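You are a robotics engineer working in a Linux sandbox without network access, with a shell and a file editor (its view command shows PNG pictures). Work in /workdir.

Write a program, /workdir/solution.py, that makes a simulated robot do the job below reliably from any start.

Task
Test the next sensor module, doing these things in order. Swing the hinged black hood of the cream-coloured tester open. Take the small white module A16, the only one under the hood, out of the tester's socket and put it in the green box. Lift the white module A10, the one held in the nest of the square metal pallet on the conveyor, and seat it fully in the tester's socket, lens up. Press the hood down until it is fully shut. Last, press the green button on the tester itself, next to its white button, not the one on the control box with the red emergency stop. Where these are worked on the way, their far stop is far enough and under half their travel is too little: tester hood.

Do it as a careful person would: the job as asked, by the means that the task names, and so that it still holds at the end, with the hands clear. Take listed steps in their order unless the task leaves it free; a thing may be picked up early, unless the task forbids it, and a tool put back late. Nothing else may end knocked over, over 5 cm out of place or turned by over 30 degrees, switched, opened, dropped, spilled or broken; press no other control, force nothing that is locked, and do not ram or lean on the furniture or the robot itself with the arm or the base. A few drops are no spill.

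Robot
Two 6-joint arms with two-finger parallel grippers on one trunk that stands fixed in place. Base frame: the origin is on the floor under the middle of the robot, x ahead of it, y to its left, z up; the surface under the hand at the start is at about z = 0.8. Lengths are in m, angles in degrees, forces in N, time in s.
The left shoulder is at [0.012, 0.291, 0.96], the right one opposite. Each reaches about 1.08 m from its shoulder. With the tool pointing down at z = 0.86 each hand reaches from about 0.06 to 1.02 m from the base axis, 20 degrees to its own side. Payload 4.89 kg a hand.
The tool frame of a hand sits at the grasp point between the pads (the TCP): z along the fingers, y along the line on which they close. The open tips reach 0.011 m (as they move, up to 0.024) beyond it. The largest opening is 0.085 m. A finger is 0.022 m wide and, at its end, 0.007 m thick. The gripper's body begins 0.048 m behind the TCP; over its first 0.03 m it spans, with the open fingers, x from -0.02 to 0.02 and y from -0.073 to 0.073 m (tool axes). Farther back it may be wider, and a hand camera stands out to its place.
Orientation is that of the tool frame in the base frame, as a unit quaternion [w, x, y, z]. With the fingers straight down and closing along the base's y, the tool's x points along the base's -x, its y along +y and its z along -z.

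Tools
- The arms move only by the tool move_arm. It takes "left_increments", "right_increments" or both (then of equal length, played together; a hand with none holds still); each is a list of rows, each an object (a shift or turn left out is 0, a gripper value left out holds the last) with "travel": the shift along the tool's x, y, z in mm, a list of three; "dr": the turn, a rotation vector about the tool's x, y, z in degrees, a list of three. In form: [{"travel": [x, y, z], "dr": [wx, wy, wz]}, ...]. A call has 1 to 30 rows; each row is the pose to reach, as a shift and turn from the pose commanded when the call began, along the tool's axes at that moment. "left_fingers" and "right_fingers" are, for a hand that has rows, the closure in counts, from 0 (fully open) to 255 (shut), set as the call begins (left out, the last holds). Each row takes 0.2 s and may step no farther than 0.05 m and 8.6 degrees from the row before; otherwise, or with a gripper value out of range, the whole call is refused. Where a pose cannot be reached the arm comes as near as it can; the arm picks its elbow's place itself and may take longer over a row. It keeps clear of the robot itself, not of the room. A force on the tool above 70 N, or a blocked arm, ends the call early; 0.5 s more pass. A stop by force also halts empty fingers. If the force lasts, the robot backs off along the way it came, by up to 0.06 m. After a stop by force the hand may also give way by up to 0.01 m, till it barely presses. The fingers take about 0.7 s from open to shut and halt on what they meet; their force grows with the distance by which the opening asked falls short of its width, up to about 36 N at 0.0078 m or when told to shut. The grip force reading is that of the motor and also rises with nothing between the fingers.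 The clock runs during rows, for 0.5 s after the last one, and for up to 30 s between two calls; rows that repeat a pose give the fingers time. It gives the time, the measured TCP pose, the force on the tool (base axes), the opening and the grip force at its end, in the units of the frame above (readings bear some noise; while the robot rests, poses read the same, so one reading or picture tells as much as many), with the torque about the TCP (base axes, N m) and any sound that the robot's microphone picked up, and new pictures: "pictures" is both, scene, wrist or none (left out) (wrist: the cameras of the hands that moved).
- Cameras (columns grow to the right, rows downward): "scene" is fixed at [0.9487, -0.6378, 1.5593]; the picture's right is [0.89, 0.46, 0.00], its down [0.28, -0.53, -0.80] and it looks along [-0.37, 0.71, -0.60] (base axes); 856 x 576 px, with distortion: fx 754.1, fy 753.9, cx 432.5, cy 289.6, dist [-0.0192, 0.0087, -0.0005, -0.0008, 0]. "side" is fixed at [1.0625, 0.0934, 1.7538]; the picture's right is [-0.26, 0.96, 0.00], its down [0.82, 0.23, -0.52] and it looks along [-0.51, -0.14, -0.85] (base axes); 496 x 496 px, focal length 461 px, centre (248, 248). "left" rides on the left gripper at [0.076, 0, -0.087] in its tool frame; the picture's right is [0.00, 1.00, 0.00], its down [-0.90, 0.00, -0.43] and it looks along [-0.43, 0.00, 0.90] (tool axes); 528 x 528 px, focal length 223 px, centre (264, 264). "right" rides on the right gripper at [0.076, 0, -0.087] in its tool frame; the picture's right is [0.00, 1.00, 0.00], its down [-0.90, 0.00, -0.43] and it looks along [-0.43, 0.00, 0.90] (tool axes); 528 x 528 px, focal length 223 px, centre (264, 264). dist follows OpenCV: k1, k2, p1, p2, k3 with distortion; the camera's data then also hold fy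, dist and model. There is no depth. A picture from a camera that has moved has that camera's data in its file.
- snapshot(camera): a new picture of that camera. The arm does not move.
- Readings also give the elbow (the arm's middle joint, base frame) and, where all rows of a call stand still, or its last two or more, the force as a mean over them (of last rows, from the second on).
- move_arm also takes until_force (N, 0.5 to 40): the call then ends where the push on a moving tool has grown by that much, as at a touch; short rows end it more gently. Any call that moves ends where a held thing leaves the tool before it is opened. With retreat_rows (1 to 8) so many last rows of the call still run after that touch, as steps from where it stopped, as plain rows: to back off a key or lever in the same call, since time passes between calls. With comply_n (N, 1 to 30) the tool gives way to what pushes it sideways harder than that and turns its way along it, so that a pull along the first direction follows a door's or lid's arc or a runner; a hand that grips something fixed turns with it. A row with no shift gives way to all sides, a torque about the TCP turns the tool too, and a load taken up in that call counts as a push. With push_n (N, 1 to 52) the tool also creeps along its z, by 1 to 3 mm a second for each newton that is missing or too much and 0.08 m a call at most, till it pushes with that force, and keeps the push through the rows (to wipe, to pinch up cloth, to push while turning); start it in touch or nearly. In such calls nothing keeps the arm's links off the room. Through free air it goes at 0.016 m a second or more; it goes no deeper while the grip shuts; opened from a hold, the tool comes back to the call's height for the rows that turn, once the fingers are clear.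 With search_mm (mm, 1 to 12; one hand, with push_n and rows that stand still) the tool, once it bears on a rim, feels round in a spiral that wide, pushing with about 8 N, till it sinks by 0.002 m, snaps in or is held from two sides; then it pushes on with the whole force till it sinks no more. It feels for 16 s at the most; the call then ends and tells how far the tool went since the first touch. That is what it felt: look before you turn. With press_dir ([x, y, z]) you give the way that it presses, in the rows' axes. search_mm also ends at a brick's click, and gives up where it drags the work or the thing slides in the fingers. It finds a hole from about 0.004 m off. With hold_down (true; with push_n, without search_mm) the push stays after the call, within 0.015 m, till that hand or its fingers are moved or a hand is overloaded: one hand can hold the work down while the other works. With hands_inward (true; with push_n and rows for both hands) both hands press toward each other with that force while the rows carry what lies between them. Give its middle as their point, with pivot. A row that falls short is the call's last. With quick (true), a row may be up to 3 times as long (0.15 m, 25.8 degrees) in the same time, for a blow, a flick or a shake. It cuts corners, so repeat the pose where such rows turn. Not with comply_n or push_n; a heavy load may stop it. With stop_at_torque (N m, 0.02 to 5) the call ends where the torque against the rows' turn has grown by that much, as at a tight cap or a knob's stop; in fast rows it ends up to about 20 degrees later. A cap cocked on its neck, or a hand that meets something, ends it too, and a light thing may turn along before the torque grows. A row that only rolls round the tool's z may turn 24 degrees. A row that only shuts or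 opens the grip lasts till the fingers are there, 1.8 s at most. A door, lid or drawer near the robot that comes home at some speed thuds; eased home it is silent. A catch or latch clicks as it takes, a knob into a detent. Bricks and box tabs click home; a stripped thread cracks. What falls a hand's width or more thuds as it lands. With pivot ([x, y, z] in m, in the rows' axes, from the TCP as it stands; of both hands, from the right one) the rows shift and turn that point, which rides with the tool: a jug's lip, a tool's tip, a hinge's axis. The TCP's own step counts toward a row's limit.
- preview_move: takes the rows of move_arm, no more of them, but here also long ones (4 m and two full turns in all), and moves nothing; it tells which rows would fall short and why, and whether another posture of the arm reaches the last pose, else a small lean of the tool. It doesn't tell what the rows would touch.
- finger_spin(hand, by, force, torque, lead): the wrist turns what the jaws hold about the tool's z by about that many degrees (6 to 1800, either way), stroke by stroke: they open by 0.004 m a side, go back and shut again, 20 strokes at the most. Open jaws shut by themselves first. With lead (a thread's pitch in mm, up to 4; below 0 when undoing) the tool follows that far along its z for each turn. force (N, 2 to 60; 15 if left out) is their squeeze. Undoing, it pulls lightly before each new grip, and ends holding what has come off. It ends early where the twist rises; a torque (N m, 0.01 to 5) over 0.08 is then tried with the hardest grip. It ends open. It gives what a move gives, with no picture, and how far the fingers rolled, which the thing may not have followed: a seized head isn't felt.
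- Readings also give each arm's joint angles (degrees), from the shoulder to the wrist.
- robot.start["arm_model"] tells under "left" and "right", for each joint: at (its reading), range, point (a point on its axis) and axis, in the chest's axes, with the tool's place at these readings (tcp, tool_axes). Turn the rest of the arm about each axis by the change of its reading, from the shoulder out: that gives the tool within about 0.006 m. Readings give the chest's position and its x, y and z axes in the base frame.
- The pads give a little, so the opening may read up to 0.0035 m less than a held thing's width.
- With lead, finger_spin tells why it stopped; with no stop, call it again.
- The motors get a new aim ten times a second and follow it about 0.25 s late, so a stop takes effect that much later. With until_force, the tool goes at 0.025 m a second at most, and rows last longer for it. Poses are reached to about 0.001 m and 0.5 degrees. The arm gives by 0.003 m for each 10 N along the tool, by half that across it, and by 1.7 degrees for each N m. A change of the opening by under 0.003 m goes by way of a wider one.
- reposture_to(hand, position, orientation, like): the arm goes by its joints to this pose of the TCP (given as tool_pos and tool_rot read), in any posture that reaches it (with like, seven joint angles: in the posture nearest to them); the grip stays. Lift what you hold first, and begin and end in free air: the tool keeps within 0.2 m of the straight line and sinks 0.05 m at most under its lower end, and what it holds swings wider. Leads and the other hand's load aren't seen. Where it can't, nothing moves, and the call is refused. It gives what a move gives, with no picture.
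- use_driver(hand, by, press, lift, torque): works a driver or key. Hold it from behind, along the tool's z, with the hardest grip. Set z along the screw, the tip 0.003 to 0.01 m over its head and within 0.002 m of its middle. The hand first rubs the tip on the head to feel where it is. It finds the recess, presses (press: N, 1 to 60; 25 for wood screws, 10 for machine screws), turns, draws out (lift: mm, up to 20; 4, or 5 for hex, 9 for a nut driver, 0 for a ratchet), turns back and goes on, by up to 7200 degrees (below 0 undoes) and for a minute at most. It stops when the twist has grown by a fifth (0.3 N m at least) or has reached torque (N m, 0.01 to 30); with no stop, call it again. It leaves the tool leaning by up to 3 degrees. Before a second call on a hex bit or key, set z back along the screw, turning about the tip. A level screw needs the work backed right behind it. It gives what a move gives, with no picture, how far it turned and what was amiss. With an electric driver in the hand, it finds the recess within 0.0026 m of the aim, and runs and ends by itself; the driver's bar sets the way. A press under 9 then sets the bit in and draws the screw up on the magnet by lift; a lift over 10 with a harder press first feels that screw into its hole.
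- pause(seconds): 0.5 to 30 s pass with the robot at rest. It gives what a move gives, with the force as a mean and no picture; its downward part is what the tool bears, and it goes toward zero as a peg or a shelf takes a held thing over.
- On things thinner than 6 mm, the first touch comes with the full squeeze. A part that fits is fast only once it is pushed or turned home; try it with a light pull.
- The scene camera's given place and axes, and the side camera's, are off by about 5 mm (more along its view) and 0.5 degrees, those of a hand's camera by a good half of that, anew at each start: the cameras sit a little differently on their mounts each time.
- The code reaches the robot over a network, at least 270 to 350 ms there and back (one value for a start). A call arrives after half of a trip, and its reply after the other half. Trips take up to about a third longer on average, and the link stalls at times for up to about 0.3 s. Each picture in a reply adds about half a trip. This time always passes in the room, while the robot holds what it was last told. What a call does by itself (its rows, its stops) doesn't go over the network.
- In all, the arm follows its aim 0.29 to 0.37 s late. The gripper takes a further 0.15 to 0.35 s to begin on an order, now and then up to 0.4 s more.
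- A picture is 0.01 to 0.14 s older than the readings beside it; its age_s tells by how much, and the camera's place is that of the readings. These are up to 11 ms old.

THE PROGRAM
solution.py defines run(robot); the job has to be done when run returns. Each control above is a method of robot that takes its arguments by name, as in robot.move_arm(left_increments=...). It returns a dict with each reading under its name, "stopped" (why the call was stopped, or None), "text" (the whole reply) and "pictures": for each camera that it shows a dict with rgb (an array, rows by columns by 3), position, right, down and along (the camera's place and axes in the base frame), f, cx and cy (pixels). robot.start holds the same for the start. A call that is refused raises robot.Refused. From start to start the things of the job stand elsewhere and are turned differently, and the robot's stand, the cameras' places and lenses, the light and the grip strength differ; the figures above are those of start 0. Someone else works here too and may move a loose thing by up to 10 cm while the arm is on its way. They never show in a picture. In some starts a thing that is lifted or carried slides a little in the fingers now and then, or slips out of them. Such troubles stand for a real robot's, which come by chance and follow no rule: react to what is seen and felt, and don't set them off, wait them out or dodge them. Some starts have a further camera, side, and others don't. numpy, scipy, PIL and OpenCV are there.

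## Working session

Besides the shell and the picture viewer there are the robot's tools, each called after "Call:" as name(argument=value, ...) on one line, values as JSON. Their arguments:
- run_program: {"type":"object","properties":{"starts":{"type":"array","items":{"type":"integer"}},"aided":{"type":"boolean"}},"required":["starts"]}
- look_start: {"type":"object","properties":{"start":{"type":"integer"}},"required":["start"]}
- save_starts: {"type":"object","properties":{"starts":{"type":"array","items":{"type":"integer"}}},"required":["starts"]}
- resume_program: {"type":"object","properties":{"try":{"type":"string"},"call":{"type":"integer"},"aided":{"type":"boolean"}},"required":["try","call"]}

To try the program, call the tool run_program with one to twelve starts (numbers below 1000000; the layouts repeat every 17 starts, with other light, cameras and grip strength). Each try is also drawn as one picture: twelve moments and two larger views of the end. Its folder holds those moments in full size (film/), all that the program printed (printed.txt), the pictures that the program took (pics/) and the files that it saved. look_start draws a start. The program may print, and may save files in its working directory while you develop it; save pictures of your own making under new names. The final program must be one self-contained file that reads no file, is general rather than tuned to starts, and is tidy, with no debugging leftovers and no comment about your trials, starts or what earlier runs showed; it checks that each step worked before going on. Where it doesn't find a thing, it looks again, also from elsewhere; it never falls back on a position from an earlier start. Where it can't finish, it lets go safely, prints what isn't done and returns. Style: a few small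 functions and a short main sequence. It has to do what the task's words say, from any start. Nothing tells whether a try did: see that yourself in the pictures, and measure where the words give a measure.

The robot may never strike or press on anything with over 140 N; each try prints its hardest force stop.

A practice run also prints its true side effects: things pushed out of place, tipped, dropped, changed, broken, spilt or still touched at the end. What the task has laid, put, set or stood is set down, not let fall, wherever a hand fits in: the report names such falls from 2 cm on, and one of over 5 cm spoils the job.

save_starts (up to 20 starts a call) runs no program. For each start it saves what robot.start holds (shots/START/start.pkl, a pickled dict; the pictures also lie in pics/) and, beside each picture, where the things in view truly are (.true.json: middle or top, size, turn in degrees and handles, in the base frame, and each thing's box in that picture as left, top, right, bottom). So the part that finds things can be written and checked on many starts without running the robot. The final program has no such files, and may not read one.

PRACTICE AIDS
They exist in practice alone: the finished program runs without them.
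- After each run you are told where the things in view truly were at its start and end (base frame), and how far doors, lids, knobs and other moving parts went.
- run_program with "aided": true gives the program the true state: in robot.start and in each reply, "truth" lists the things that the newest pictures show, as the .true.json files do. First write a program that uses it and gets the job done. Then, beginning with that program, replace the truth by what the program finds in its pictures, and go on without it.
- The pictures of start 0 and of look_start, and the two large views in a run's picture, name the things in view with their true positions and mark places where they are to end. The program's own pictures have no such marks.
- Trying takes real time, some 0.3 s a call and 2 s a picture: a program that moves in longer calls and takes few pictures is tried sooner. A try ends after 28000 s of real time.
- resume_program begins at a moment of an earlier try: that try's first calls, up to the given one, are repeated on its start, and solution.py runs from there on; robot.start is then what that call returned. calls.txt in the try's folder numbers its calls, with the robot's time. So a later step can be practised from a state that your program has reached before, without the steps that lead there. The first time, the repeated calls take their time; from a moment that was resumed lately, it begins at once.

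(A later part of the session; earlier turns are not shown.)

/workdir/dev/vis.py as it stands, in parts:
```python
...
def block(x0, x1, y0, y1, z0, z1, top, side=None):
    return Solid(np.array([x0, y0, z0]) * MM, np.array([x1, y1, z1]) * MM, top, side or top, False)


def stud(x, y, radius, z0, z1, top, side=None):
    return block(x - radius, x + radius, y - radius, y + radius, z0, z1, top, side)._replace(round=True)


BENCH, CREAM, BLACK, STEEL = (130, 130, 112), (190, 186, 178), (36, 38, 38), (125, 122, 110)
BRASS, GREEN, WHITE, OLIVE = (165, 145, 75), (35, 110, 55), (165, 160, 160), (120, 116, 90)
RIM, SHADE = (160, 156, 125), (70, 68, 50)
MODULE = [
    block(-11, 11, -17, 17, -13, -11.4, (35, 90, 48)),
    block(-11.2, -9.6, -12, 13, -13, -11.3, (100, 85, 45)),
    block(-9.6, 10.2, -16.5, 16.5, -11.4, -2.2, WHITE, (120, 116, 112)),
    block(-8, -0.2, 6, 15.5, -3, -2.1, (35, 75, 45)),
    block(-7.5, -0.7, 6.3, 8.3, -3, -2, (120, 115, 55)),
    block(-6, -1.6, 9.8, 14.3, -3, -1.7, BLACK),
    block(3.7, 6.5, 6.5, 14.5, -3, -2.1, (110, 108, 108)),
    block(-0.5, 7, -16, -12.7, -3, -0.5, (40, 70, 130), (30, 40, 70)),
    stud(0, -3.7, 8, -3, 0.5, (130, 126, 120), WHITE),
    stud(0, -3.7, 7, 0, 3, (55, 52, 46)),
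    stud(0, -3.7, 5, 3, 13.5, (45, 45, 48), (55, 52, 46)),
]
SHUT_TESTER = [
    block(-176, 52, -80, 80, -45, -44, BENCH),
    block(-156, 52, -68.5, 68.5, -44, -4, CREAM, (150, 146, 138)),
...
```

```bash
cd /workdir/dev; cat mk.sh dbg.py ds.py t13.py lk.py; ls /workdir /workdir/runs
```

```text
#!/bin/bash
# usage: mk.sh [forced left] [forced right] [max z]
cd /workdir/dev
{ cat vis.py main3.py; sed "s/FORCE_LEFT/${1:-0}/; s/FORCE_RIGHT/${2:-0}/; s/MAXZ/${3:-0.93}/" dbg.py; } > ../solution.py
python3 -c "import sys; sys.path.insert(0,'/workdir'); import solution" && echo built


import pickle as _pk, zlib as _zl
_N = [0]
_FORCE = dict(left=FORCE_LEFT, right=FORCE_RIGHT)
_RNG = [None]
def note(*a):
    with open("log.txt", "a") as f: print(*a, file=f)
def _mods(reply):
    return [t for t in reply.get("truth", []) if t["name"] == "sensor module" and not (abs(t["centre"][2] - 0.819) < 0.0015 and t["tilt"] == 0 and abs(t["yaw"] + 90) < 4 and t["centre"][0] > 0.5)]
def _boxes(reply):
    return [(t["centre"], t["yaw"]) for t in reply.get("truth", []) if t["name"] == "green pass box"]
_play, _search, _run = Hand.play, search, run
def _lplay(h, poses, width=None, **o):
    try:
        return _play(h, poses, width, **o)
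    finally:
        r = h.reply; aim = poses[-1]
        note("t=%.1f" % r["clock"], h.side[0], aim.pos.round(4), "err", ((h.tool.pos - aim.pos) / MM).round(1), np.degrees((h.tool.rot * aim.rot.inv()).as_rotvec()).round(1),
             "F", r[h.side + "_ft_force"], "w", h.opening, r.get("heard", ""), (r["stopped"] or "")[:160].replace("the force on the tool changed by as much as was asked", "TOUCH").split(";")[0])
def _dplay(h, poses, width=None, **o):
    rng = _RNG[0]
    if h.load and _FORCE[h.side] > 0 and "until_force" not in o and width is None and abs(h.opening - 0.034) < 0.002:
        last = h.aim.pos
        for i, p in enumerate(poses):
            d = np.linalg.norm((p.pos - last)[:2]); last = p.pos
            if rng.random() < d / (0.6 if h.side == "left" else 0.25) and p.pos[2] < MAXZ and p.tilt > 175:
                _FORCE[h.side] -= 1
                _lplay(h, poses[:i + 1] + [p])
                load, h.load = h.load, None
                lean = rng.choice([0, 25, 40]) if p.pos[0] < 0.42 else rng.choice([0, 20]); q = above(p.raised(8).pos, rng.uniform(-90, 90) if p.pos[0] < 0.38 else rng.uniform(-30, 30), 0)
                q = Pose(q.pos, turn(Y, lean) * q.rot)
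                note("FORCED DROP", p.pos.round(3), lean)
                h.move(q); h.fingers(0.05); h.move(p.raised(8)); h.fingers(0)
                h.load = load
                raise Lost
    return _lplay(h, poses, width, **o)
Hand.play = _dplay
def search(view, shape, *a):
    p = _search(view, shape, *a)
    name = [k for k, v in globals().items() if isinstance(v, list) and k.isupper() and len(v) == len(shape) and all(x is y for x, y in zip(v, shape))]
    note("  FIT", name, p.pos.round(4), "yaw %.1f tilt %.0f" % (p.yaw, p.tilt), "score %.2f" % p.score, "from", np.round(a[0], 3))
    return p
def _trace(name, show=lambda r: r, owner=None):
    f = getattr(owner, name) if owner else globals()[name]
    def g(*a, **k):
        note(">", name)
        try: r = f(*a, **k)
        except Exception as e:
            note("<", name, "raised", repr(e)); raise
        note("<", name, show(r)); return r
    setattr(owner, name, g) if owner else globals().__setitem__(name, g)
_pose = lambda p: "%s yaw %.1f tilt %.1f head %.0f score %.2f" % (p.pos.round(4), p.yaw, p.tilt, heading(p), p.score)
_trace("inspect", _pose)
for _n in ("pick", "put_down", "set_straight", "seat", "swing_hood", "press", "carry_to_tester"): _trace(_n)
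_trace("recover", _pose, Route)
_sl = Hand.sight_load
def _dsl(h, d):
    r = _sl(h, d); note("  LOAD", d.round(1), (h.load.pos / MM).round(1), "shift %.1f" % (r / MM)); return r
Hand.sight_load = _dsl
def shows(view, word):
    points, expected = word
    s = likeness(view, view.blurred(points[0], 0.0015), points, expected, grid((3, 3, 0), 0.5) * MM).max()
    note("shows %.2f" % s); return s > 0.8
class _Spy:
    def __init__(s, robot): s._r = robot; s.hands = {}
    def __getattr__(s, k): return getattr(s._r, k)
    def snapshot(s, camera):
        reply = s._r.snapshot(camera=camera); h = s.hands.get(camera); pic = reply["pictures"][camera]
        e = dict(side=camera, pic={**pic, "rgb": cv2.imencode(".png", pic["rgb"])[1].tobytes()}, truth=reply.get("truth"))
        if h:
            e.update(offset=h.offset, tool=(h.tool.pos, h.tool.rot.as_quat()), w=h.opening)
            near = [t for t in _mods(reply) if np.linalg.norm(t["centre"] - h.tool.pos) < 0.4]
            note("  LOOK", _N[0], [((h.tool.local(np.array(t["centre"])) / MM).round(1).tolist(), t["centre"], t["yaw"], t["tilt"]) for t in near], _boxes(reply))
        with open("look%02d.pkl" % _N[0], "wb") as f: _pk.dump(e, f)
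        _N[0] += 1
        return reply
_init = Hand.__init__
def _dinit(h, robot, side, *a):
    _init(h, robot, side, *a); robot.hands[side] = h; note(side, "camera", (h.offset / MM).round(1))
Hand.__init__ = _dinit
def run(robot):
    _RNG[0] = np.random.default_rng(_zl.crc32(robot.start["pictures"]["scene"]["rgb"].tobytes()))
    _run(_Spy(robot))
from lk import *
import ast,re
def samples():
    out=[]
    for d in sorted(glob.glob('/workdir/runs/010_*')):
        run=d.split('/')[-1]; bef=[]; aft=[]
        for l in open(d+'/log.txt'):
            if l.startswith('BEFORE'): bef.append(int(l.split()[1]))
            if l.startswith('AFTER'): aft.append(int(l.split()[2]))
            if l.startswith('CLOSE'):
                n=int(l.split()[1]); t=ast.literal_eval(l.split(' ',2)[2])
                out.append(dict(run=run,before=bef,after=aft[-2:],close=[n,n+1,n+2],c=np.array(t['centre']),yaw=t['yaw'],tilt=t['tilt']))
    return out
if __name__=='__main__':
    ims=[]
    for k,s in enumerate(samples()):
        for n in s['close'][::2]:
            v,tool,e=look(s['run'],n); u,w=[int(a.item()) for a in v.pixels(s['c'][None])]
            im=cv2.resize(v.rgb[max(0,w-44):w+44,max(0,u-44):u+44],(176,176),interpolation=cv2.INTER_CUBIC); cv2.putText(im,'%d:%d'%(k,s['tilt']),(2,12),0,0.45,(255,0,0)); ims.append(im)
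    save('a.png',tile(ims,10))
from ds import *
import time,vis
from multiprocessing import Pool
cv2.setNumThreads(1)
TILTS=[turn(Y,a) for a in (0,25,-25,100,-100)]+[turn(X,a) for a in (90,-90,136,-136)]
RESTS=[t*r for r in TILTS for t in yaws(0,340,20)]
def err(p,s):
    ax=p.rot.apply(Y); dy=(np.degrees(np.arctan2(ax[1],ax[0]))-s['yaw']+90)%180-90
    return np.linalg.norm((p.pos-s['c'])[:2])/MM, dy, p.tilt-s['tilt']
def one(a):
    k,s,n=a; rng=np.random.default_rng(k+n)
    v,tool,e=look(s['run'],n,kind=EdgeView); g=s['c']+rng.uniform(-1,1,3)*(0.008,0.008,0.003)
    t0=time.time(); p=search(v,MODULE,g,(0.016,0.016),RESTS,0.0016,0.0009,(X,Y,Z)); d,dy,dt=err(p,s)
    ok=d<5 and abs(dy)<15 and abs(dt)<20
    return ok,p.score,overlay(v,MODULE,p,text='%d %s %.2f t%.0f/%d'%(k,'ok' if ok else 'BAD',p.score,p.tilt,s['tilt'])),time.time()-t0
if __name__=='__main__':
    S=samples(); R=Pool(2).map(one,[(k,s,n) for k,s in enumerate(S) for n in s['close'][:2]])
    print(sum(r[0] for r in R),len(R),np.mean([r[3] for r in R]))
    print('ok',np.sort([r[1] for r in R if r[0]]).round(2)); print('bad',np.sort([r[1] for r in R if not r[0]]).round(2))
    save('a.png',tile([r[2] for r in R],10))
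import pickle, glob, sys
from vis import *
from common import save
def look(run, n, past=True, kind=View):
    e = pickle.load(open(f'/workdir/runs/{run}/look{n:02d}.pkl','rb'))
    p = dict(e['pic']); p['rgb'] = cv2.imdecode(np.frombuffer(p['rgb'], np.uint8), 1)
    tool = Pose(e['tool'][0], Rotation.from_quat(e['tool'][1]))
    v = kind(p, tool.rot.apply(e['offset'])); v.rgb = p['rgb']
    if not past: v.last_row = v.pixels(tool.at(11,0,22)[None])[1].item()
    return v, tool, e
def ortho(v, pose, hx, hy, res):
    xs, ys = np.arange(-hx, hx+res/2, res), np.arange(-hy, hy+res/2, res)
    P = np.stack([*np.meshgrid(xs, ys, indexing='ij'), np.zeros((len(xs), len(ys)))], -1).reshape(-1,3)*MM
    u, w = v.pixels(pose.pos + pose.rot.apply(P))
    return cv2.remap(v.rgb, u.reshape(len(xs),-1), w.reshape(len(xs),-1), cv2.INTER_CUBIC)
def tile(ims, cols):
    H=max(i.shape[0] for i in ims); W=max(i.shape[1] for i in ims)
    M=np.zeros((-(-len(ims)//cols)*H,cols*W,3),np.uint8)
    for k,i in enumerate(ims): M[k//cols*H:k//cols*H+i.shape[0],k%cols*W:k%cols*W+i.shape[1]]=i
    return M
I = Rotation.identity()

def overlay(v,shape,pose,half=44,size=176,text=''):
    u,w=[int(a.item()) for a in v.pixels(pose.pos[None])]; sc=size/(2*half)
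    big=cv2.copyMakeBorder(v.rgb,200,200,200,200,0)
    im=cv2.resize(big[w+200-half:w+200+half,u+200-half:u+200+half],(size,size),interpolation=cv2.INTER_CUBIC)
    P,c,m=render(shape,pose,v.eye,v.axes[:2],0.00025)
    e=cv2.Canny(c.astype(np.uint8),60,120)>0
    x,y=v.pixels(P[e]); x=((x[0]+.5-u+half)*sc).astype(int); y=((y[0]+.5-w+half)*sc).astype(int); k=(x>=0)&(x<size)&(y>=0)&(y<size)
    im[y[k],x[k]]=(255,0,0); cv2.putText(im,text,(2,12),0,0.42,(255,255,0)); return im
/workdir:
dev
pics
runs
shots
solution.py
start0

/workdir/runs:
002_start1
003_start0
004_start0
005_start0
006_start0
006_start2
006_start5
007_start0
007_start2
007_start3
007_start4
007_start6
007_start7
008_start1
008_start10
008_start11
008_start12
008_start13
008_start14
008_start15
008_start16
008_start3
008_start7
008_start8
008_start9
009_start0
009_start7
010_start11
010_start15
010_start2
010_start4
010_start5
010_start6
010_start8
010_start9
```

View /workdir/start0/pics/000_scene.png

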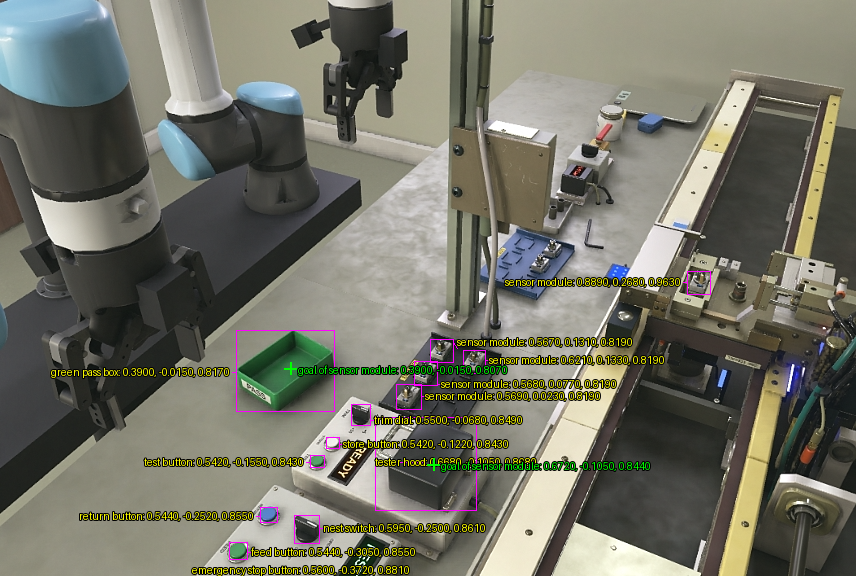

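View /workdir/dev/a.png

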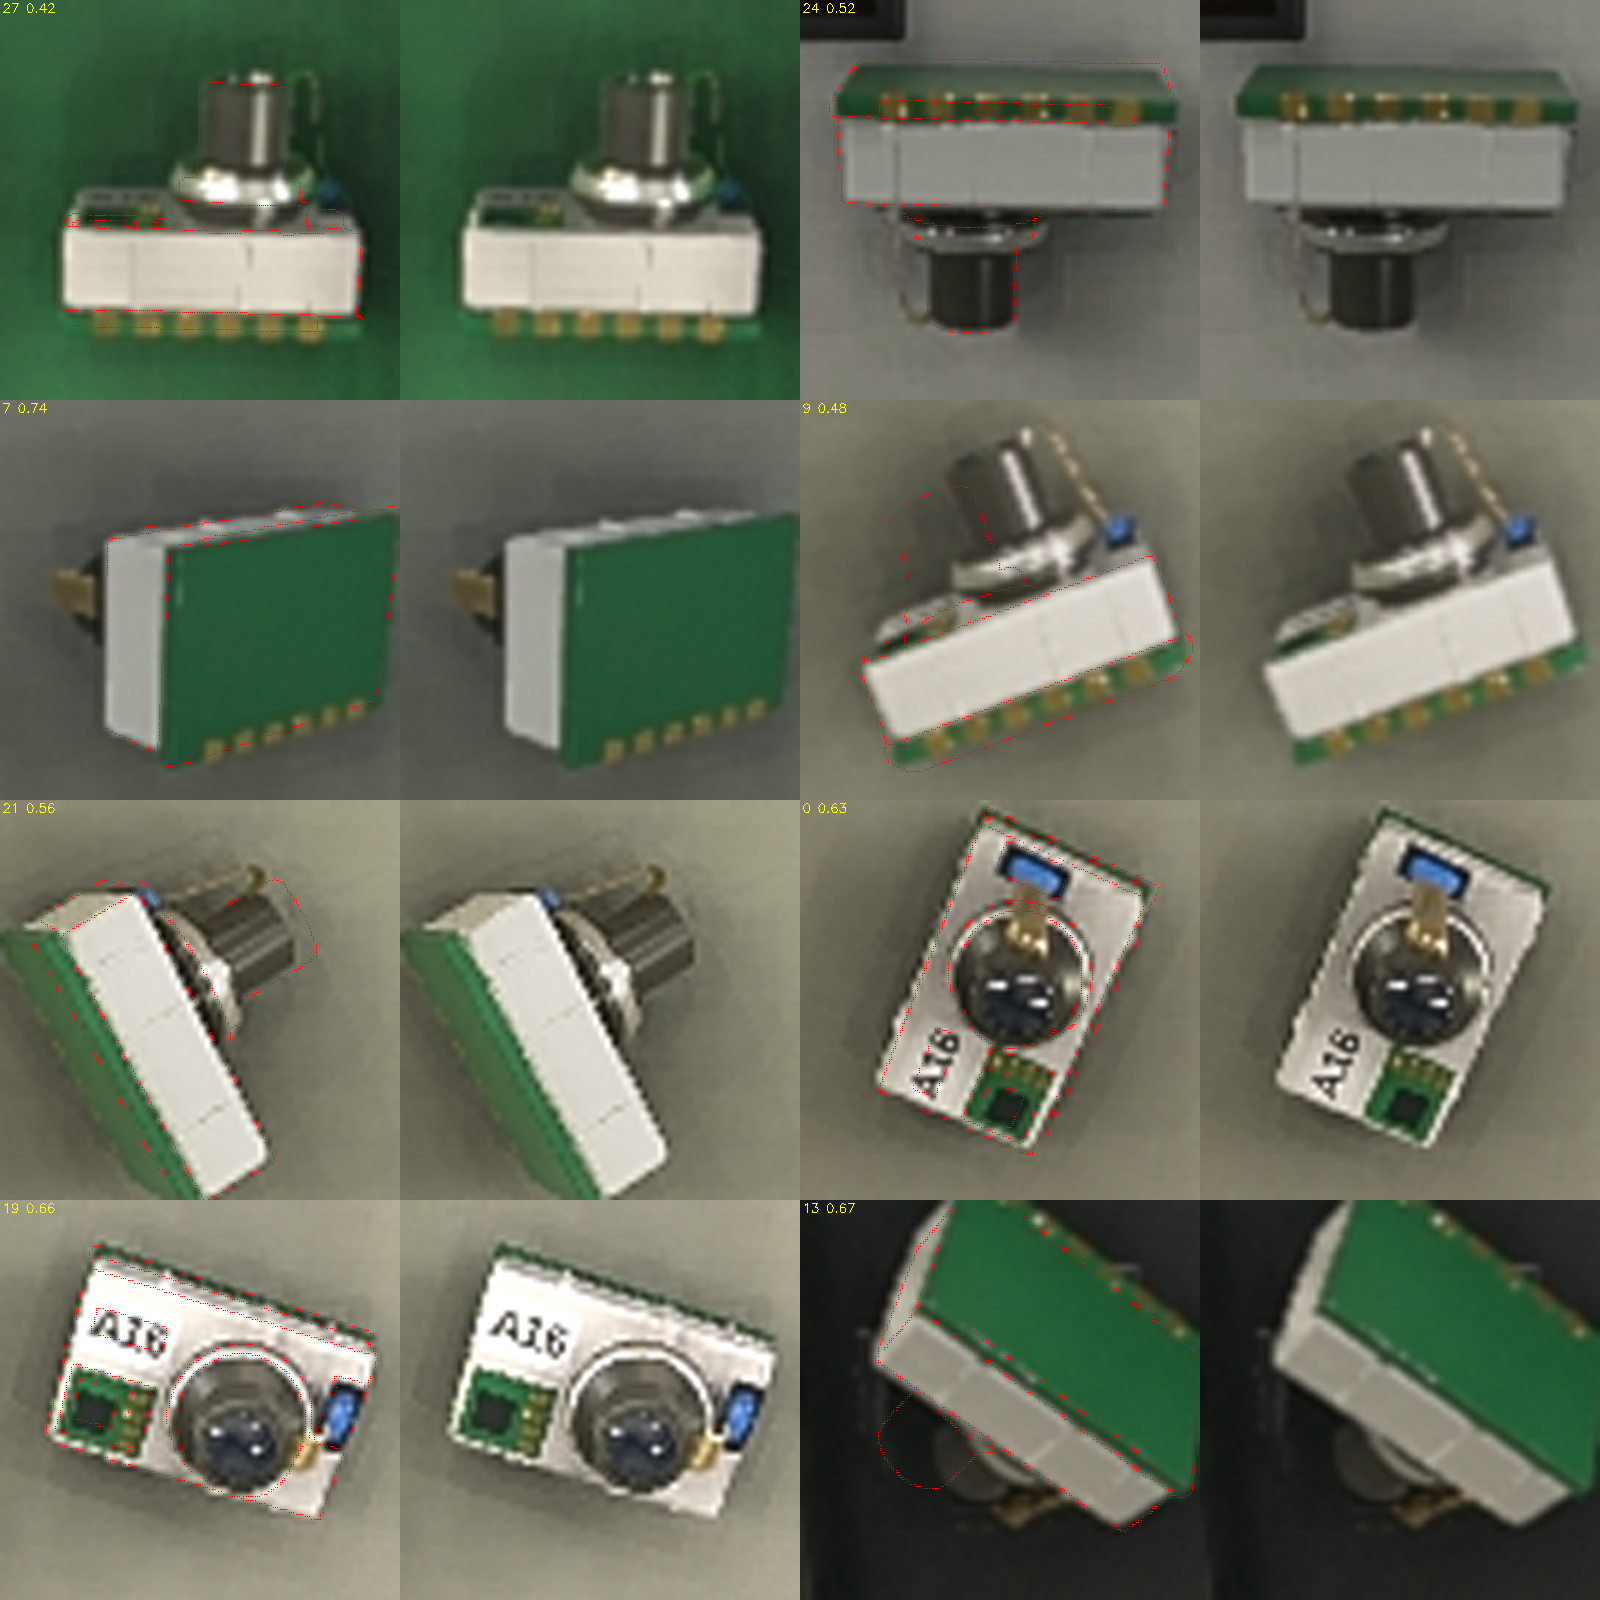

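```bash
cd /workdir/dev; cat t14.py gather.py common.py inhand.py; cat ../runs/009_start0/log.txt | cut -c1-220 | head -150
```

```text
from t13 import *
S=samples(); ims=[]
for k,j in ((27,2),(24,2),(7,2),(9,2),(21,2),(0,2),(19,2),(13,2)):
    s=S[k]; v,tool,e=look(s['run'],s['close'][j],kind=EdgeView)
    p=search(v,MODULE,s['c'],(0.008,0.008),RESTS,0.0016,0.0007,(X,Y,Z))
    ims+=[overlay(v,MODULE,Pose(p.pos+[1,1,0]*np.array(0),p.rot),34,400,'%d %.2f'%(k,p.score))]
    u,w=[int(a.item()) for a in v.pixels(p.pos[None])]
    ims+=[cv2.resize(v.rgb[w-34:w+34,u-34:u+34],(400,400),interpolation=cv2.INTER_CUBIC)]
save('a.png',tile(ims,4))


def _gather(robot):
    rng = _RNG[0]
    left, right = Hand(robot, "left"), Hand(robot, "right")
    tester = find_tester(robot, left, right)
    open_hood(right, tester)
    tested = find_socket(right, tester, SOCKET + MODULE)
    hand = right
    vant = [over(tester, -290, 80, 155), over(tester, -52, 0, 155)]
    hand.move(vant[0], width=FULL_OPEN); note("BEFORE", _N[0]); hand.look()
    hand.move(vant[1]); note("BEFORE", _N[0]); hand.look()
    known = []
    def truth():
        r = robot._r.snapshot(camera="right")
        return [t for t in r["truth"] if t["name"] == "sensor module"], [t for t in r["truth"] if t["name"] == "green pass box"]
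    hand.move(over(tester, -20, 100, 200)); known += [t["centre"] for t in truth()[0] if t["centre"][2] < 0.83]
    hand.move(vant[0]); ms, box = truth(); known += [t["centre"] for t in ms if t["centre"][2] < 0.83]; box = np.array(box[0]["centre"])
    hand.move(vant[1])
    grip, width = above(tested.at(0, 0, 14.3)), 0.034
    for k in range(9):
        hand.move(grip.raised(60), width=width + 0.012)
        hand.settle(grip.raised(13), until_force=6)
        hand.touch(grip); hand.fingers(0)
        if not 0.009 < hand.opening < 0.036:
            note("GRIP FAILED"); hand.fingers(0.05); hand.rise(60); break
        hand.rise(60)
        kind = rng.choice(["bench", "bench", "box", "panel", "tray"], p=[.25, .2, .15, .3, .1])
        lean = rng.choice([0, 20, 40])
        if kind == "bench": p = tester.at(rng.uniform(-320, -240), rng.uniform(150, 220), rng.uniform(25, 50))
        if kind == "box": p = box + [rng.uniform(-.02, .02), rng.uniform(-.02, .02), 0.065]
        if kind == "panel": p = tester.at(rng.uniform(-120, -20), rng.uniform(-20, 30), 55); lean = min(lean, 20)
        if kind == "tray": p = tester.at(rng.uniform(-90, -50), rng.uniform(110, 150), 45); lean = 0
        hand.move(above([*hand.aim.pos[:2], 0.93]), above([*p[:2], 0.93]))
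        q = above(p, rng.uniform(-90, 90) if kind in ("bench", "box") else rng.uniform(-35, 35))
        hand.move(Pose(q.pos, turn(Y, lean if kind != "panel" else -lean) * q.rot)); hand.fingers(0.05); hand.move(above([*p[:2], 0.95]), width=FULL_OPEN)
        found = None
        for v in vant:
            hand.move(v); note("AFTER", kind, _N[0]); hand.look()
            for t in truth()[0]:
                if t["centre"][2] < 0.9 and all(np.linalg.norm(np.subtract(t["centre"], c)) > 0.008 for c in known): found = t
        if not found:
            note("NOT FOUND"); break
        c = np.array(found["centre"])
        x, y, _ = tester.local(c) / MM
        if x > 15 or y > 240 or c[2] < 0.79 or y < -200:
            note("OUT", found); break
        note("CLOSE", _N[0], found)
        hand.move(above([*c[:2], 0.97]))
        g = c + [*rng.uniform(-.006, .006, 2), 0]
        hand.move(above(g + (0, 0, 0.07))); hand.look()
        hand.move(above(c + (-0.045, 0, 0.07))); hand.look()
        if x < -20: hand.move(above(c + (0.04, 0, 0.06))); hand.look()
        low, top = found["foot_top_z"]
        grip, width = above([*c[:2], low + (0.0275 if found["tilt"] < 10 else 0.030)], (found["yaw"] + 180) % 180 - 90), 0.036
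def run(robot):
    _RNG[0] = np.random.default_rng(_zl.crc32(robot.start["pictures"]["scene"]["rgb"].tobytes()))
    try: _gather(_Spy(robot))
    except Unfinished as e: print("stopped", e)
import pickle, json, glob, numpy as np, cv2
def load(i): return pickle.load(open(f'/workdir/shots/{i}/start.pkl','rb'))
def truth(i):
    th={}; mods=[]
    for f in glob.glob(f'/workdir/shots/{i}/pics/*.true.json'):
        for t in json.load(open(f))['things']:
            if t['name']=='sensor module':
                if t['centre'] not in [m['centre'] for m in mods]: mods.append(t)
            else: th[t['name']]=t
    th['mods']=mods
    return th
def loadpic(path):
    p=json.load(open(path.replace('.png','.json')))
    for k in ('position','right','down','along'): p[k]=np.array(p[k],float)
    p['rgb']=cv2.imread(path)[:,:,::-1].copy()
    return p
def K(p): return np.array([[p['f'],0,p['cx']],[0,p.get('fy',p['f']),p['cy']],[0,0,1.]])
def Rm(p): return np.array([p['right'],p['down'],p['along']],float)
def proj(p,X):
    X=np.asarray(X,float); c=(X-p['position'])@Rm(p).T
    x=c[...,0]/c[...,2]; y=c[...,1]/c[...,2]
    if 'dist' in p:
        k1,k2,p1,p2,k3=p['dist']; r=x*x+y*y; g=1+k1*r+k2*r*r+k3*r**3
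        x,y=x*g+2*p1*x*y+p2*(r+2*x*x), y*g+p1*(r+2*y*y)+2*p2*x*y
    return np.stack([p['f']*x+p['cx'],p.get('fy',p['f'])*y+p['cy']],-1)
def ray(p,uv):
    n=cv2.undistortPoints(np.array([[uv]],float),K(p),np.array(p.get('dist',[0]*5),float))[0,0]
    d=np.array([n[0],n[1],1])@Rm(p); return d/np.linalg.norm(d)
def onz(p,uv,z):
    d=ray(p,uv); return p['position']+d*(z-p['position'][2])/d[2]
def tri(obs):
    A=np.zeros((3,3)); b=np.zeros(3)
    for o,d in obs:
        M=np.eye(3)-np.outer(d,d); A+=M; b+=M@o
    X=np.linalg.solve(A,b)
    return X,[float(np.linalg.norm(np.cross(X-o,d))) for o,d in obs]
def ortho(p,c,z,half,res,yaw=0):
    hx,hy=(half,half) if np.isscalar(half) else half
    u=np.arange(-hy,hy+res/2,res); v=np.arange(-hx,hx+res/2,res)
    V,U=np.meshgrid(v,u,indexing='ij'); cs,sn=np.cos(yaw),np.sin(yaw)
    X=np.stack([c[0]+V*cs-U*sn,c[1]+V*sn+U*cs,np.full_like(U,z)],-1)
    m=proj(p,X).astype(np.float32)
    return cv2.remap(p['rgb'],m[...,0],m[...,1],cv2.INTER_CUBIC)
def save(name,rgb): cv2.imwrite('/workdir/dev/'+name,np.ascontiguousarray(rgb[:,:,::-1]))
import re,ast,sys,glob
for d in sorted(glob.glob(f'/workdir/runs/{sys.argv[1]}_start*'),key=lambda s:int(s.split('start')[-1])):
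    out=[]; boxes=[]; t=0
    for l in open(d+'/log.txt'):
        if l.startswith('t='): t=float(l[2:].split()[0])
        m=re.match(r'\s+LOOK (\d+) (\[.*?\]) (\[(\(.*\))?\])$',l)
        if m:
            L=ast.literal_eval(m.group(2)); B=ast.literal_eval(m.group(3))
            for loc,c,y,ti in L:
                if abs(loc[0])<10 and abs(loc[1])<5 and loc[2]<23:
                    if not out or abs(out[-1][1]-loc[2])>1.3 or abs(out[-1][2]-ti)>1: out.append((t,loc[2],ti))
            if B and (not boxes or B!=boxes[-1][1]): boxes.append((t,B))
    print(d.split('/')[-1],out,boxes[1:] and boxes,[l.split()[1] for l in open(d+'/log.txt') if l.startswith('shows')],open(d+'/printed.txt').read().strip()[-150:])
left camera [-2.5  1.8  3.6]
right camera [-0.8 -2.4  0.6]
  FIT ['SHUT_TESTER'] [ 0.676  -0.1155  0.844 ] yaw -0.0 tilt 0 score 0.76 from [ 0.62  -0.05   0.844]
t=5.2 l [0.3661 0.4045 1.084 ] err [ 0.9  1.4 -0.6] [0. 0. 0.] F [0.2, 0.0, -0.4] w 0.0852  
t=8.7 r [ 0.6261 -0.1155  0.984 ] err [ 1.2 -2.  -0.8] [0. 0. 0.] F [-0.3, -0.1, -0.1] w 0.0854  
  LOOK 0 [] [([0.39, -0.015, 0.817], -10.0)]
  FIT ['SHUT_TESTER'] [ 0.6725 -0.1056  0.844 ] yaw -0.3 tilt 0 score 0.88 from [ 0.676 -0.116  0.844]
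  LOOK 1 [] [([0.39, -0.015, 0.817], -10.0)]
> swing_hood
t=16.6 r [ 0.5993 -0.1053  0.9251] err [0.1 0.8 0.3] [-0.   0.1 -0.1] F [0.0, 0.2, -0.4] w 0.0196  
t=19.6 r [ 0.6092 -0.1053  0.8884] err [ 0.1  0.3 -0.3] [-0.   0.1 -0.1] F [-0.4, -0.3, -0.5] w 0.0196  
t=22.0 r [ 0.6092 -0.1053  0.8884] err [-0.1  0.3 -0.2] [-0.2  0.1  0.5] F [-1.0, -0.6, 0.6] w 0.008  
t=28.3 r [ 0.7565 -0.1061  0.9496] err [ 0.2  1.1 -0.1] [ 0.1  0.4 -0.1] F [-2.0, 2.2, -0.2] w 0.008  
t=30.6 r [ 0.7565 -0.1061  0.9496] err [ 0.3  0.9 -0. ] [-0.  -0.  -0.2] F [-0.3, -0.5, 0.0] w 0.0181  
t=32.4 r [ 0.7453 -0.106   0.9911] err [-1.  -0.8  0.3] [-0.  -0.  -0.2] F [0.9, 0.6, 0.7] w 0.0181  
t=36.4 r [ 0.6526 -0.1055  0.994 ] err [1.3 0.4 0.4] [-0.1  0.  -0.1] F [0.8, 0.5, -0.1] w 0.0181  
< swing_hood True
t=38.4 r [ 0.6725 -0.1056  0.914 ] err [-0.5  0.4 -0.4] [-0.1  0.  -0.1] F [-0.6, -0.2, -0.1] w 0.0181  
  LOOK 2 [([0.0, 0.3, 55.6], [0.672, -0.105, 0.858], -90.0, 0)] [([0.39, -0.015, 0.817], -10.0)]
  FIT [] [ 0.6729 -0.1052  0.857 ] yaw 0.0 tilt 0 score 0.86 from [ 0.673 -0.106  0.857]
  LOOK 3 [([0.0, 0.3, 55.6], [0.672, -0.105, 0.858], -90.0, 0)] [([0.39, -0.015, 0.817], -10.0)]
t=45.0 r [ 0.4527 -0.0745  0.999 ] err [ 1.3 -1.1 -1. ] [-0.1 -0.2 -0.1] F [0.0, 0.4, 0.6] w 0.0852  
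t=46.7 r [ 0.4527 -0.0745  0.999 ] err [ 1.  -0.2 -1.1] [-0.1 -0.2 -0.3] F [0.2, -0.3, 0.0] w 0.0852  
  LOOK 4 [([-217.9, -28.7, 140.8], [0.672, -0.105, 0.858], -90.0, 0)] [([0.39, -0.015, 0.817], -10.0)]
  FIT ['BOX'] [ 0.3917 -0.0148  0.8   ] yaw -10.5 tilt 0 score 0.86 from [ 0.453 -0.075  0.8  ]
t=49.7 r [ 0.4527 -0.0745  0.999 ] err [ 1.  -0.3 -1.1] [-0.1 -0.2 -0.1] F [0.4, 0.3, -0.4] w 0.0852  
  LOOK 5 [([-217.9, -28.6, 140.8], [0.672, -0.105, 0.858], -90.0, 0)] [([0.39, -0.015, 0.817], -10.0)]
t=54.0 r [ 0.6725 -0.1056  0.999 ] err [ 1.2  0.3 -0.4] [-0.1 -0.1 -0.1] F [0.3, 0.0, -0.6] w 0.0852  
  LOOK 6 [([2.0, 0.7, 140.6], [0.672, -0.105, 0.858], -90.0, 0)] [([0.39, -0.015, 0.817], -10.0)]
> pick
t=56.8 r [ 0.6729 -0.1052  0.9059] err [2.2 0.7 0.6] [-0.1 -0.2 -0.1] F [0.0, 0.1, -0.7] w 0.0459  
t=58.5 r [ 0.6729 -0.1052  0.9059] err [-1.2  0.1 -0.2] [-0.1 -0.2 -0.1] F [0.1, -0.7, -0.4] w 0.0459  
t=60.1 r [ 0.6729 -0.1052  0.9059] err [-0.6 -0.8 -0.4] [-0.1 -0.2 -0.1] F [0.0, 0.5, 0.1] w 0.0459  
t=62.9 r [ 0.6729 -0.1052  0.8709] err [-0.6  0.5  0.4] [-0.1 -0.2 -0.1] F [-0.5, 0.5, -0.1] w 0.0459  
t=65.2 r [ 0.6729 -0.1052  0.8709] err [-0.6  0.5  0.5] [-0.1 -0.2 -0.1] F [0.1, 0.0, 0.1] w 0.0341  
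  LOOK 7 [([0.4, -0.3, 13.4], [0.672, -0.105, 0.858], -90.0, 0)] [([0.39, -0.015, 0.817], -10.0)]
  LOAD [-1.  0. -0.] [-0.1 -0.  14.4] shift 0.5
t=67.8 r [ 0.6729 -0.1052  0.8829] err [-0.3  0.6 -0.1] [-0.1 -0.2 -0.1] F [0.0, -0.3, 0.1] w 0.0341  
< pick None
t=70.8 r [ 0.4527 -0.0745  0.889 ] err [ 43.7 -20.6   4.1] [-0.  -0.5 -0.1] F [0.2, -0.6, -0.7] w 0.0002  stopped in row 11 (right hand): the held thing left the tool
> recover
t=73.8 r [ 0.4527 -0.0745  0.999 ] err [ 1.6 -0.2 -0.6] [-0.1 -0.1 -0.2] F [-0.1, 0.6, 0.0] w 0.0854  
  LOOK 8 [([-156.6, -28.8, 144.8], [0.611, -0.105, 0.854], -91.0, 0)] [([0.39, -0.015, 0.817], -10.0)]
  FIT ['LOOSE'] [ 0.5946 -0.0885  0.853 ] yaw 59.4 tilt 149 score 0.44 from [ 0.613 -0.105  0.853]
t=78.9 r [ 0.6725 -0.1056  0.999 ] err [ 1.4 -1.6  0.3] [-0.1  0.  -0.2] F [-0.4, 0.6, -0.6] w 0.0854  
> inspect
t=80.9 r [ 0.5946 -0.0885  0.999 ] err [1.4 0.5 0.1] [-0.  -0.2  0.1] F [-0.6, 0.2, -0.2] w 0.0854  
t=82.9 r [ 0.5946 -0.0885  0.923 ] err [ 1.6  0.3 -0.6] [-0.1  0.   0.1] F [-0.2, 0.0, 0.8] w 0.0854  
  LOOK 9 [([-14.8, -16.7, 68.4], [0.611, -0.105, 0.854], -91.0, 0)] [([0.39, -0.015, 0.817], -10.0)]
  FIT ['LOOSE'] [ 0.6114 -0.1056  0.853 ] yaw -1.4 tilt 3 score 0.72 from [ 0.595 -0.089  0.853]
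t=86.0 r [ 0.5664 -0.1056  0.923 ] err [-0.4  0.3 -0.5] [-0.1  0.   0.1] F [0.7, -1.3, -1.1] w 0.0854  
  LOOK 10 [([-45.0, 0.3, 68.5], [0.611, -0.105, 0.854], -91.0, 0)] [([0.39, -0.015, 0.817], -10.0)]
  FIT ['LOOSE'] [ 0.611  -0.1053  0.853 ] yaw -2.4 tilt 12 score 0.66 from [ 0.611 -0.106  0.853]
< inspect [ 0.6106 -0.1054  0.8535] yaw -2.8 tilt 10.5 head -3 score 0.67
< recover [ 0.6106 -0.1054  0.8535] yaw -2.8 tilt 10.5 head -3 score 0.67
t=90.5 r [ 0.4217 -0.0148  0.92  ] err [ 0.8  0.1 -0.4] [-0.1  0.   0.1] F [0.2, 0.4, 0.6] w 0.0854  
  LOOK 11 [([-188.3, -90.5, 65.8], [0.611, -0.105, 0.854], -91.0, 0)] [([0.39, -0.015, 0.817], -10.0)]
  FIT ['BOX'] [ 0.391  -0.0146  0.8   ] yaw -10.4 tilt 0 score 0.87 from [ 0.422 -0.015  0.8  ]
t=94.6 r [ 0.6106 -0.1054  0.9635] err [0.8 1.2 0.2] [-0.1  0.   0.1] F [0.6, 0.4, -0.2] w 0.0854  
> pick
t=96.7 r [ 0.6106 -0.1054  0.9013] err [ 0.2 -0.3 -1.6] [-0.2  0.2  0.2] F [-0.2, -0.4, 0.2] w 0.0465  
t=98.3 r [ 0.6106 -0.1054  0.9013] err [ 0.3 -0.3  0.9] [-0.2  0.2  0.2] F [-0.3, 0.4, 0.0] w 0.0465  
t=99.9 r [ 0.6106 -0.1054  0.9013] err [-0.   0.6 -0.3] [-0.2  0.2  0.2] F [0.4, -0.7, 0.3] w 0.0465  
t=102.9 r [ 0.6106 -0.1054  0.8663] err [-0.   0.7 -0.1] [-0.2  0.2  0.2] F [-0.2, 0.2, 1.0] w 0.0465  
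t=105.1 r [ 0.6106 -0.1054  0.8663] err [-0.   0.6 -0. ] [-0.2  0.2  0.2] F [0.2, 0.0, 0.5] w 0.0341  
  LOOK 12 [([-0.5, -0.1, 12.3], [0.611, -0.105, 0.854], -93.0, 0)] [([0.39, -0.015, 0.817], -10.0)]
  LOAD [-1.  0. -0.] [-0.4 -0.  12.8] shift 0.2
t=107.5 r [ 0.6106 -0.1054  0.8783] err [ 0.1  0.4 -0.7] [-0.2  0.2  0.2] F [0.1, -0.2, 0.1] w 0.0341  
< pick None
t=111.6 r [ 0.4527 -0.0745  0.889 ] err [-0.5  1.1 -0. ] [-0.1  0.1  0.1] F [0.4, 0.7, 0.2] w 0.0341  
t=113.6 r [ 0.391  -0.0146  0.88  ] err [ 0.5  0.8 -0.9] [-0.1  0.1 -0.2] F [-0.2, -0.3, 0.1] w 0.0341  
  LOOK 13 [([-0.5, -0.2, 12.1], [0.392, -0.014, 0.867], -90.0, 0)] [([0.39, -0.015, 0.817], -10.0)]
  FIT ['BOX'] [ 0.3915 -0.0153  0.8   ] yaw -10.8 tilt 0 score 0.88 from [ 0.391 -0.015  0.8  ]
t=116.4 r [ 0.3915 -0.0153  0.88  ] err [0.6 0.3 0.1] [-0.1  0.1 -0.2] F [0.5, 0.7, 0.0] w 0.0341  
> put_down
t=120.3 r [ 0.3915 -0.0153  0.82  ] err [-0.8  1.2 10.1] [-0.1  0.1 -0.2] F [1.9, 1.0, 0.8] w 0.0341  stopped in row 15 (right hand): TOUCH
t=122.6 r [ 0.3907 -0.0141  0.8301] err [-0.1  0.   0. ] [0. 0. 0.] F [-0.2, 0.3, 0.3] w 0.0438  
t=124.8 r [ 0.3907 -0.0141  0.8751] err [ 0.2 -0.9 -1.8] [0. 0. 0.] F [0.6, -0.1, 0.1] w 0.0438  
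< put_down [ 0.39103158 -0.01412775  0.81731839]
> inspect
t=127.1 r [ 0.391  -0.0141  0.8873] err [-0.2 -1.  -0.9] [-0.   0.   0.5] F [0.1, 0.9, 0.1] w 0.0853  
t=128.7 r [ 0.391  -0.0141  0.8873] err [-0.2 -1.  -1. ] [-0.   0.   0.5] F [0.0, -0.3, 0.6] w 0.0853  
  LOOK 14 [([-0.2, 1.1, 68.3], [0.391, -0.014, 0.818], -90.0, 0)] [([0.39, -0.015, 0.817], -10.0)]
  FIT ['LOOSE'] [ 0.4042 -0.0152  0.8173] yaw -87.6 tilt 156 score 0.54 from [ 0.391 -0.014  0.817]
t=131.9 r [ 0.3592 -0.0152  0.8873] err [ 0.6 -1.5 -0.5] [-0.   0.   0.5] F [0.0, 0.1, 0.2] w 0.0853  
  LOOK 15 [([-31.2, 2.5, 68.8], [0.391, -0.014, 0.818], -90.0, 0)] [([0.39, -0.015, 0.817], -10.0)]
  FIT ['LOOSE'] [ 0.4079 -0.0144  0.8173] yaw -82.3 tilt 169 score 0.63 from [ 0.404 -0.015  0.817]
< inspect [ 0.4056 -0.0147  0.8198] yaw -85.7 tilt 165.6 head 9 score 0.58
t=136.3 r [ 0.4215 -0.0153  0.92  ] err [ 1.1 -1.9 -0.1] [-0.   0.   0.5] F [0.2, -0.2, -0.5] w 0.0853  
  LOOK 16 [([31.6, 3.5, 101.9], [0.391, -0.014, 0.818], -90.0, 0)] [([0.39, -0.015, 0.817], -10.0)]
  FIT ['BOX'] [ 0.3907 -0.0148  0.8   ] yaw -10.4 tilt 0 score 0.79 from [ 0.422 -0.015  0.8  ]
t=141.7 r [ 0.5511 -0.385   1.044 ] err [ 2.6  1.8 -1.8] [ 0.2 -0.   0.3] F [-0.2, -0.2, 0.6] w 0.0853  
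t=145.6 l [0.3641 0.1959 0.999 ] err [ 1.8  1.  -1.1] [0.  0.  0.3] F [-0.9, 0.6, 0.5] w 0.0852  
  LOOK 17 [([-25.1, -210.9, 179.9], [0.391, -0.014, 0.818], -90.0, 0)] [([0.39, -0.015, 0.817], -10.0)]
t=149.6 l [ 0.383  -0.0242  0.999 ] err [1.  0.3 0.2] [0.  0.  0.3] F [-0.2, -1.0, 0.0] w 0.0852  
  LOOK 18 [([-7.0, 9.9, 181.2], [0.391, -0.014, 0.818], -90.0, 0)] [([0.39, -0.015, 0.817], -10.0)]
t=154.1 l [ 0.6206 -0.1054  0.999 ] err [ 0.9  1.2 -1.1] [0.  0.  0.3] F [0.3, 0.0, 0.0] w 0.0852  
  LOOK 19 [([230.5, 90.2, 179.9], [0.391, -0.014, 0.818], -90.0, 0)] [([0.39, -0.015, 0.817], -10.0)]
t=157.0 l [ 0.6725 -0.1056  0.914 ] err [ 1.2  1.6 -1.2] [0.  0.  0.3] F [-0.8, -0.4, 0.5] w 0.0852  
  LOOK 20 [([282.7, 90.0, 94.8], [0.391, -0.014, 0.818], -90.0, 0)] [([0.39, -0.015, 0.817], -10.0)]
  FIT ['SOCKET'] [ 0.6723 -0.1046  0.857 ] yaw 0.2 tilt 0 score 0.92 from [ 0.673 -0.106  0.857]
t=165.1 l [0.365  0.3884 0.999 ] err [-0.3  2.7 -0.6] [-0.2  0.   0.3] F [0.2, 0.6, 1.0] w 0.0852  
t=166.7 l [0.3652 0.4159 0.999 ] err [ 0.3  1.3 -0.7] [0.  0.  0.3] F [-0.2, -0.2, 0.1] w 0.0852  
  LOOK 21 [] [([0.39, -0.015, 0.817], -10.0)]
t=171.4 l [0.6752 0.4143 0.999 ] err [0.8 0.7 0.2] [0.  0.  0.3] F [-0.5, 0.1, 0.3] w 0.0852  
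  LOOK 22 [([-213.0, -147.0, 36.2], [0.889, 0.268, 0.963], -90.0, 0)] [([0.39, -0.015, 0.817], -10.0)]
t=175.4 l [0.8449 0.3635 1.059 ] err [ 1.   0.6 -0.4] [0.  0.  0.3] F [-0.6, -1.0, -0.4] w 0.0852  
  LOOK 23 [([-43.1, -96.1, 95.6], [0.889, 0.268, 0.963], -90.0, 0)] [([0.39, -0.015, 0.817], -10.0)]
  FIT ['PALLET'] [0.8925 0.256  0.962 ] yaw 0.9 tilt 0 score 0.78 from [0.935 0.313 0.962]
t=180.1 l [0.8925 0.256  1.034 ] err [-0.3  2.1 -0.5] [0.2 0.  0.1] F [-0.9, -0.7, -0.2] w 0.0852  
  LOOK 24 [([3.0, 9.7, 70.5], [0.889, 0.268, 0.963], -90.0, 0)] [([0.39, -0.015, 0.817], -10.0)]
  FIT ['NEST'] [0.8901 0.2682 0.962 ] yaw 0.4 tilt 0 score 0.62 from [0.892 0.256 0.962]
> pick
t=183.4 l [0.8871 0.2683 1.0109] err [ 0.9  2.4 -1.8] [ 0.2 -0.   0.3] F [-0.1, 0.4, 0.1] w 0.0464  
t=185.0 l [0.8871 0.2683 1.0109] err [ 0.4 -0.6  0.5] [ 0.2 -0.   0.3] F [0.3, -0.5, 0.0] w 0.0464  
t=186.6 l [0.8871 0.2683 1.0109] err [ 0.   0.5 -0.4] [ 0.2 -0.   0.3] F [-0.3, 0.0, 0.1] w 0.0464  
t=189.4 l [0.8871 0.2683 0.9759] err [-0.2 -0.9  0.7] [ 0.2 -0.   0.3] F [-0.6, -0.5, 0.4] w 0.0464  
t=191.8 l [0.8871 0.2683 0.9759] err [-0.2 -0.8  0.8] [ 0.2 -0.   0.1] F [-0.1, -0.7, 0.5] w 0.0338  
  LOOK 25 [([-2.1, 0.5, 13.7], [0.889, 0.268, 0.963], -90.0, 0)] [([0.39, -0.015, 0.817], -10.0)]
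  LOAD [-1.  0. -0.] [-2.5  0.  14.7] shift 0.6
t=194.3 l [0.8871 0.2683 0.9879] err [-0.3 -0.8  0.8] [ 0.2 -0.   0.1] F [-0.8, -0.1, 1.1] w 0.0338  
< pick None
> carry_to_tester
t=201.1 l [0.3652 0.4159 0.879 ] err [-0.7 -0.6  0.1] [ 0.2 -0.   0.1] F [0.4, 0.3, -0.7] w 0.0338  
  LOOK 26 [([-2.5, -0.3, 14.1], [0.367, 0.415, 0.865], -90.0, 0)] [([0.39, -0.015, 0.817], -10.0)]
  LOAD [0. 0. 1.] [-2.5 -0.  15. ] shift 0.3
t=205.2 l [0.3641 0.1959 0.879 ] err [-0.3  0.8  1.8] [ 0.1 -0.   0.1] F [0.2, 0.9, -0.1] w 0.0338  
  LOOK 27 [([-28.0, -210.7, 62.4], [0.391, -0.014, 0.818], -90.0, 0), ([-2.2, 0.3, 13.8], [0.366, 0.197, 0.867], -90.0, 0)] [([0.39, -0.015, 0.817], -10.0)]
  LOAD [0. 0. 1.] [-2.5 -0.  15.1] shift 0.1
t=211.2 l [ 0.6206 -0.1054  0.894 ] err [-1.7 -1.5  0.7] [ 0.2 -0.   0.1] F [0.2, 0.6, 0.4] w 0.0338  
  LOOK 28 [([228.3, 91.7, 77.1], [0.391, -0.014, 0.818], -90.0, 0), ([-2.1, -0.2, 17.7], [0.621, -0.107, 0.877], -90.0, 1)] [([0.39, -0.015, 0.817], -10.0)]
  LOAD [0. 0. 1.] [-2.5 -0.  18.2] shift 3.1
< carry_to_tester False
> put_down
t=214.5 l [ 0.6206 -0.1054  0.82  ] err [-0.4 -1.4 51.3] [ 0.1 -0.   0.1] F [0.0, -0.5, 0.5] w 0.0338  stopped in row 8 (left hand): TOUCH
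t=216.7 l [ 0.6202 -0.1068  0.8713] err [0.  0.  0.1] [0. 0. 0.] F [-0.7, 0.1, 1.0] w 0.044  
t=218.8 l [ 0.6202 -0.1068  0.9163] err [-1.   1.8 -0.3] [0. 0. 0.] F [0.2, 1.0, 0.6] w 0.044  
< put_down [ 0.62274084 -0.10678696  0.85306214]
> inspect
t=221.0 l [ 0.6227 -0.1068  0.9231] err [-1.1  0.8 -0.1] [ 0.1  0.  -0.2] F [-0.9, -0.4, 0.1] w 0.0855  
t=222.6 l [ 0.6227 -0.1068  0.9231] err [-1.1  0.8 -0.1] [ 0.1  0.  -0.2] F [-0.6, 0.7, 0.4] w 0.0855  
  LOOK 29 [([231.0, 90.9, 105.2], [0.391, -0.014, 0.818], -90.0, 0), ([-0.4, -1.1, 69.0], [0.622, -0.107, 0.854], -90.0, 0)] [([0.39, -0.015, 0.817], -10.0)]
  FIT ['LOOSE'] [ 0.6215 -0.106   0.8531] yaw -3.3 tilt 15 score 0.57 from [ 0.623 -0.107  0.853]
t=225.7 l [ 0.5765 -0.106   0.9231] err [-1.1  0.5  0.8] [ 0.1 -0.1 -0.2] F [0.2, 0.2, 0.3] w 0.0855  
  LOOK 30 [([185.0, 90.5, 105.7], [0.391, -0.014, 0.818], -90.0, 0), ([-46.5, -1.5, 70.0], [0.622, -0.107, 0.854], -90.0, 0)] [([0.39, -0.015, 0.817], -10.0)]
  FIT ['LOOSE'] [ 0.6291 -0.124   0.8531] yaw -133.1 tilt 139 score 0.48 from [ 0.621 -0.106  0.853]
< inspect raised Lost()
> recover
t=230.1 l [ 0.6206 -0.1054  0.999 ] err [-0.4  0.3  0.4] [ 0.1 -0.   0.1] F [0.8, 0.2, -0.8] w 0.0855  
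  LOOK 31 [([229.6, 89.8, 181.6], [0.391, -0.014, 0.818], -90.0, 0), ([-1.8, -2.2, 145.4], [0.622, -0.107, 0.854], -90.0, 0)] [([0.39, -0.015, 0.817], -10.0)]
```

```bash
cd /workdir/dev; cp vis.py vis_b.py; python3 - <<'E'
s=open('vis.py').read()
old=s[s.index("MODULE = ["):s.index("SHUT_TESTER = [")]
new='''MODULE = [
    block(-11, 11, -17, 17, -13, -11.4, (35, 90, 48)),
    *[block(-11.2, -8.8, y - 1.2, y + 1.2, -13.2, -11.2, (130, 105, 45)) for y in np.linspace(-11.5, 11.5, 6)],
    block(-9.6, 10.2, -16.5, 16.5, -11.4, -2.2, WHITE, (120, 116, 112)),
    block(-8, -0.2, 6, 15.5, -3, -2.1, (35, 75, 45)),
    block(-7.5, -0.7, 6.3, 8.3, -3, -2, (120, 115, 55)),
    block(-6, -1.6, 9.8, 14.3, -3, -1.7, BLACK),
    block(3.7, 6.5, 6.5, 14.5, -3, -2.1, (110, 108, 108)),
    block(-0.5, 7, -16, -12.7, -3, -0.5, (40, 70, 130), (30, 40, 70)),
    stud(0, -3.7, 7, -3, 0.5, (55, 52, 46)),
    stud(0, -3.7, 8, 0.5, 2.5, (110, 106, 100), WHITE),
    stud(0, -3.7, 7, 2.5, 3.2, (55, 52, 46)),
    stud(0, -3.7, 4.8, 3, 13.5, (45, 45, 48), (55, 52, 46)),
]
'''
open('vis.py','w').write(s.replace(old,new))
E
time python3 t13.py
```

```text
54 58 4.795314139333264
ok [0.5  0.52 0.56 0.57 0.6  0.6  0.6  0.61 0.61 0.61 0.61 0.61 0.61 0.61
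 0.62 0.63 0.63 0.63 0.64 0.64 0.64 0.64 0.65 0.65 0.65 0.65 0.65 0.65
 0.65 0.65 0.66 0.66 0.66 0.66 0.66 0.66 0.66 0.67 0.67 0.67 0.67 0.68
 0.68 0.69 0.69 0.69 0.69 0.71 0.71 0.71 0.73 0.73 0.75 0.77]
bad [0.09 0.15 0.55 0.59]
real	2m28.239s
user	4m44.363s
sys	0m0.694s
```

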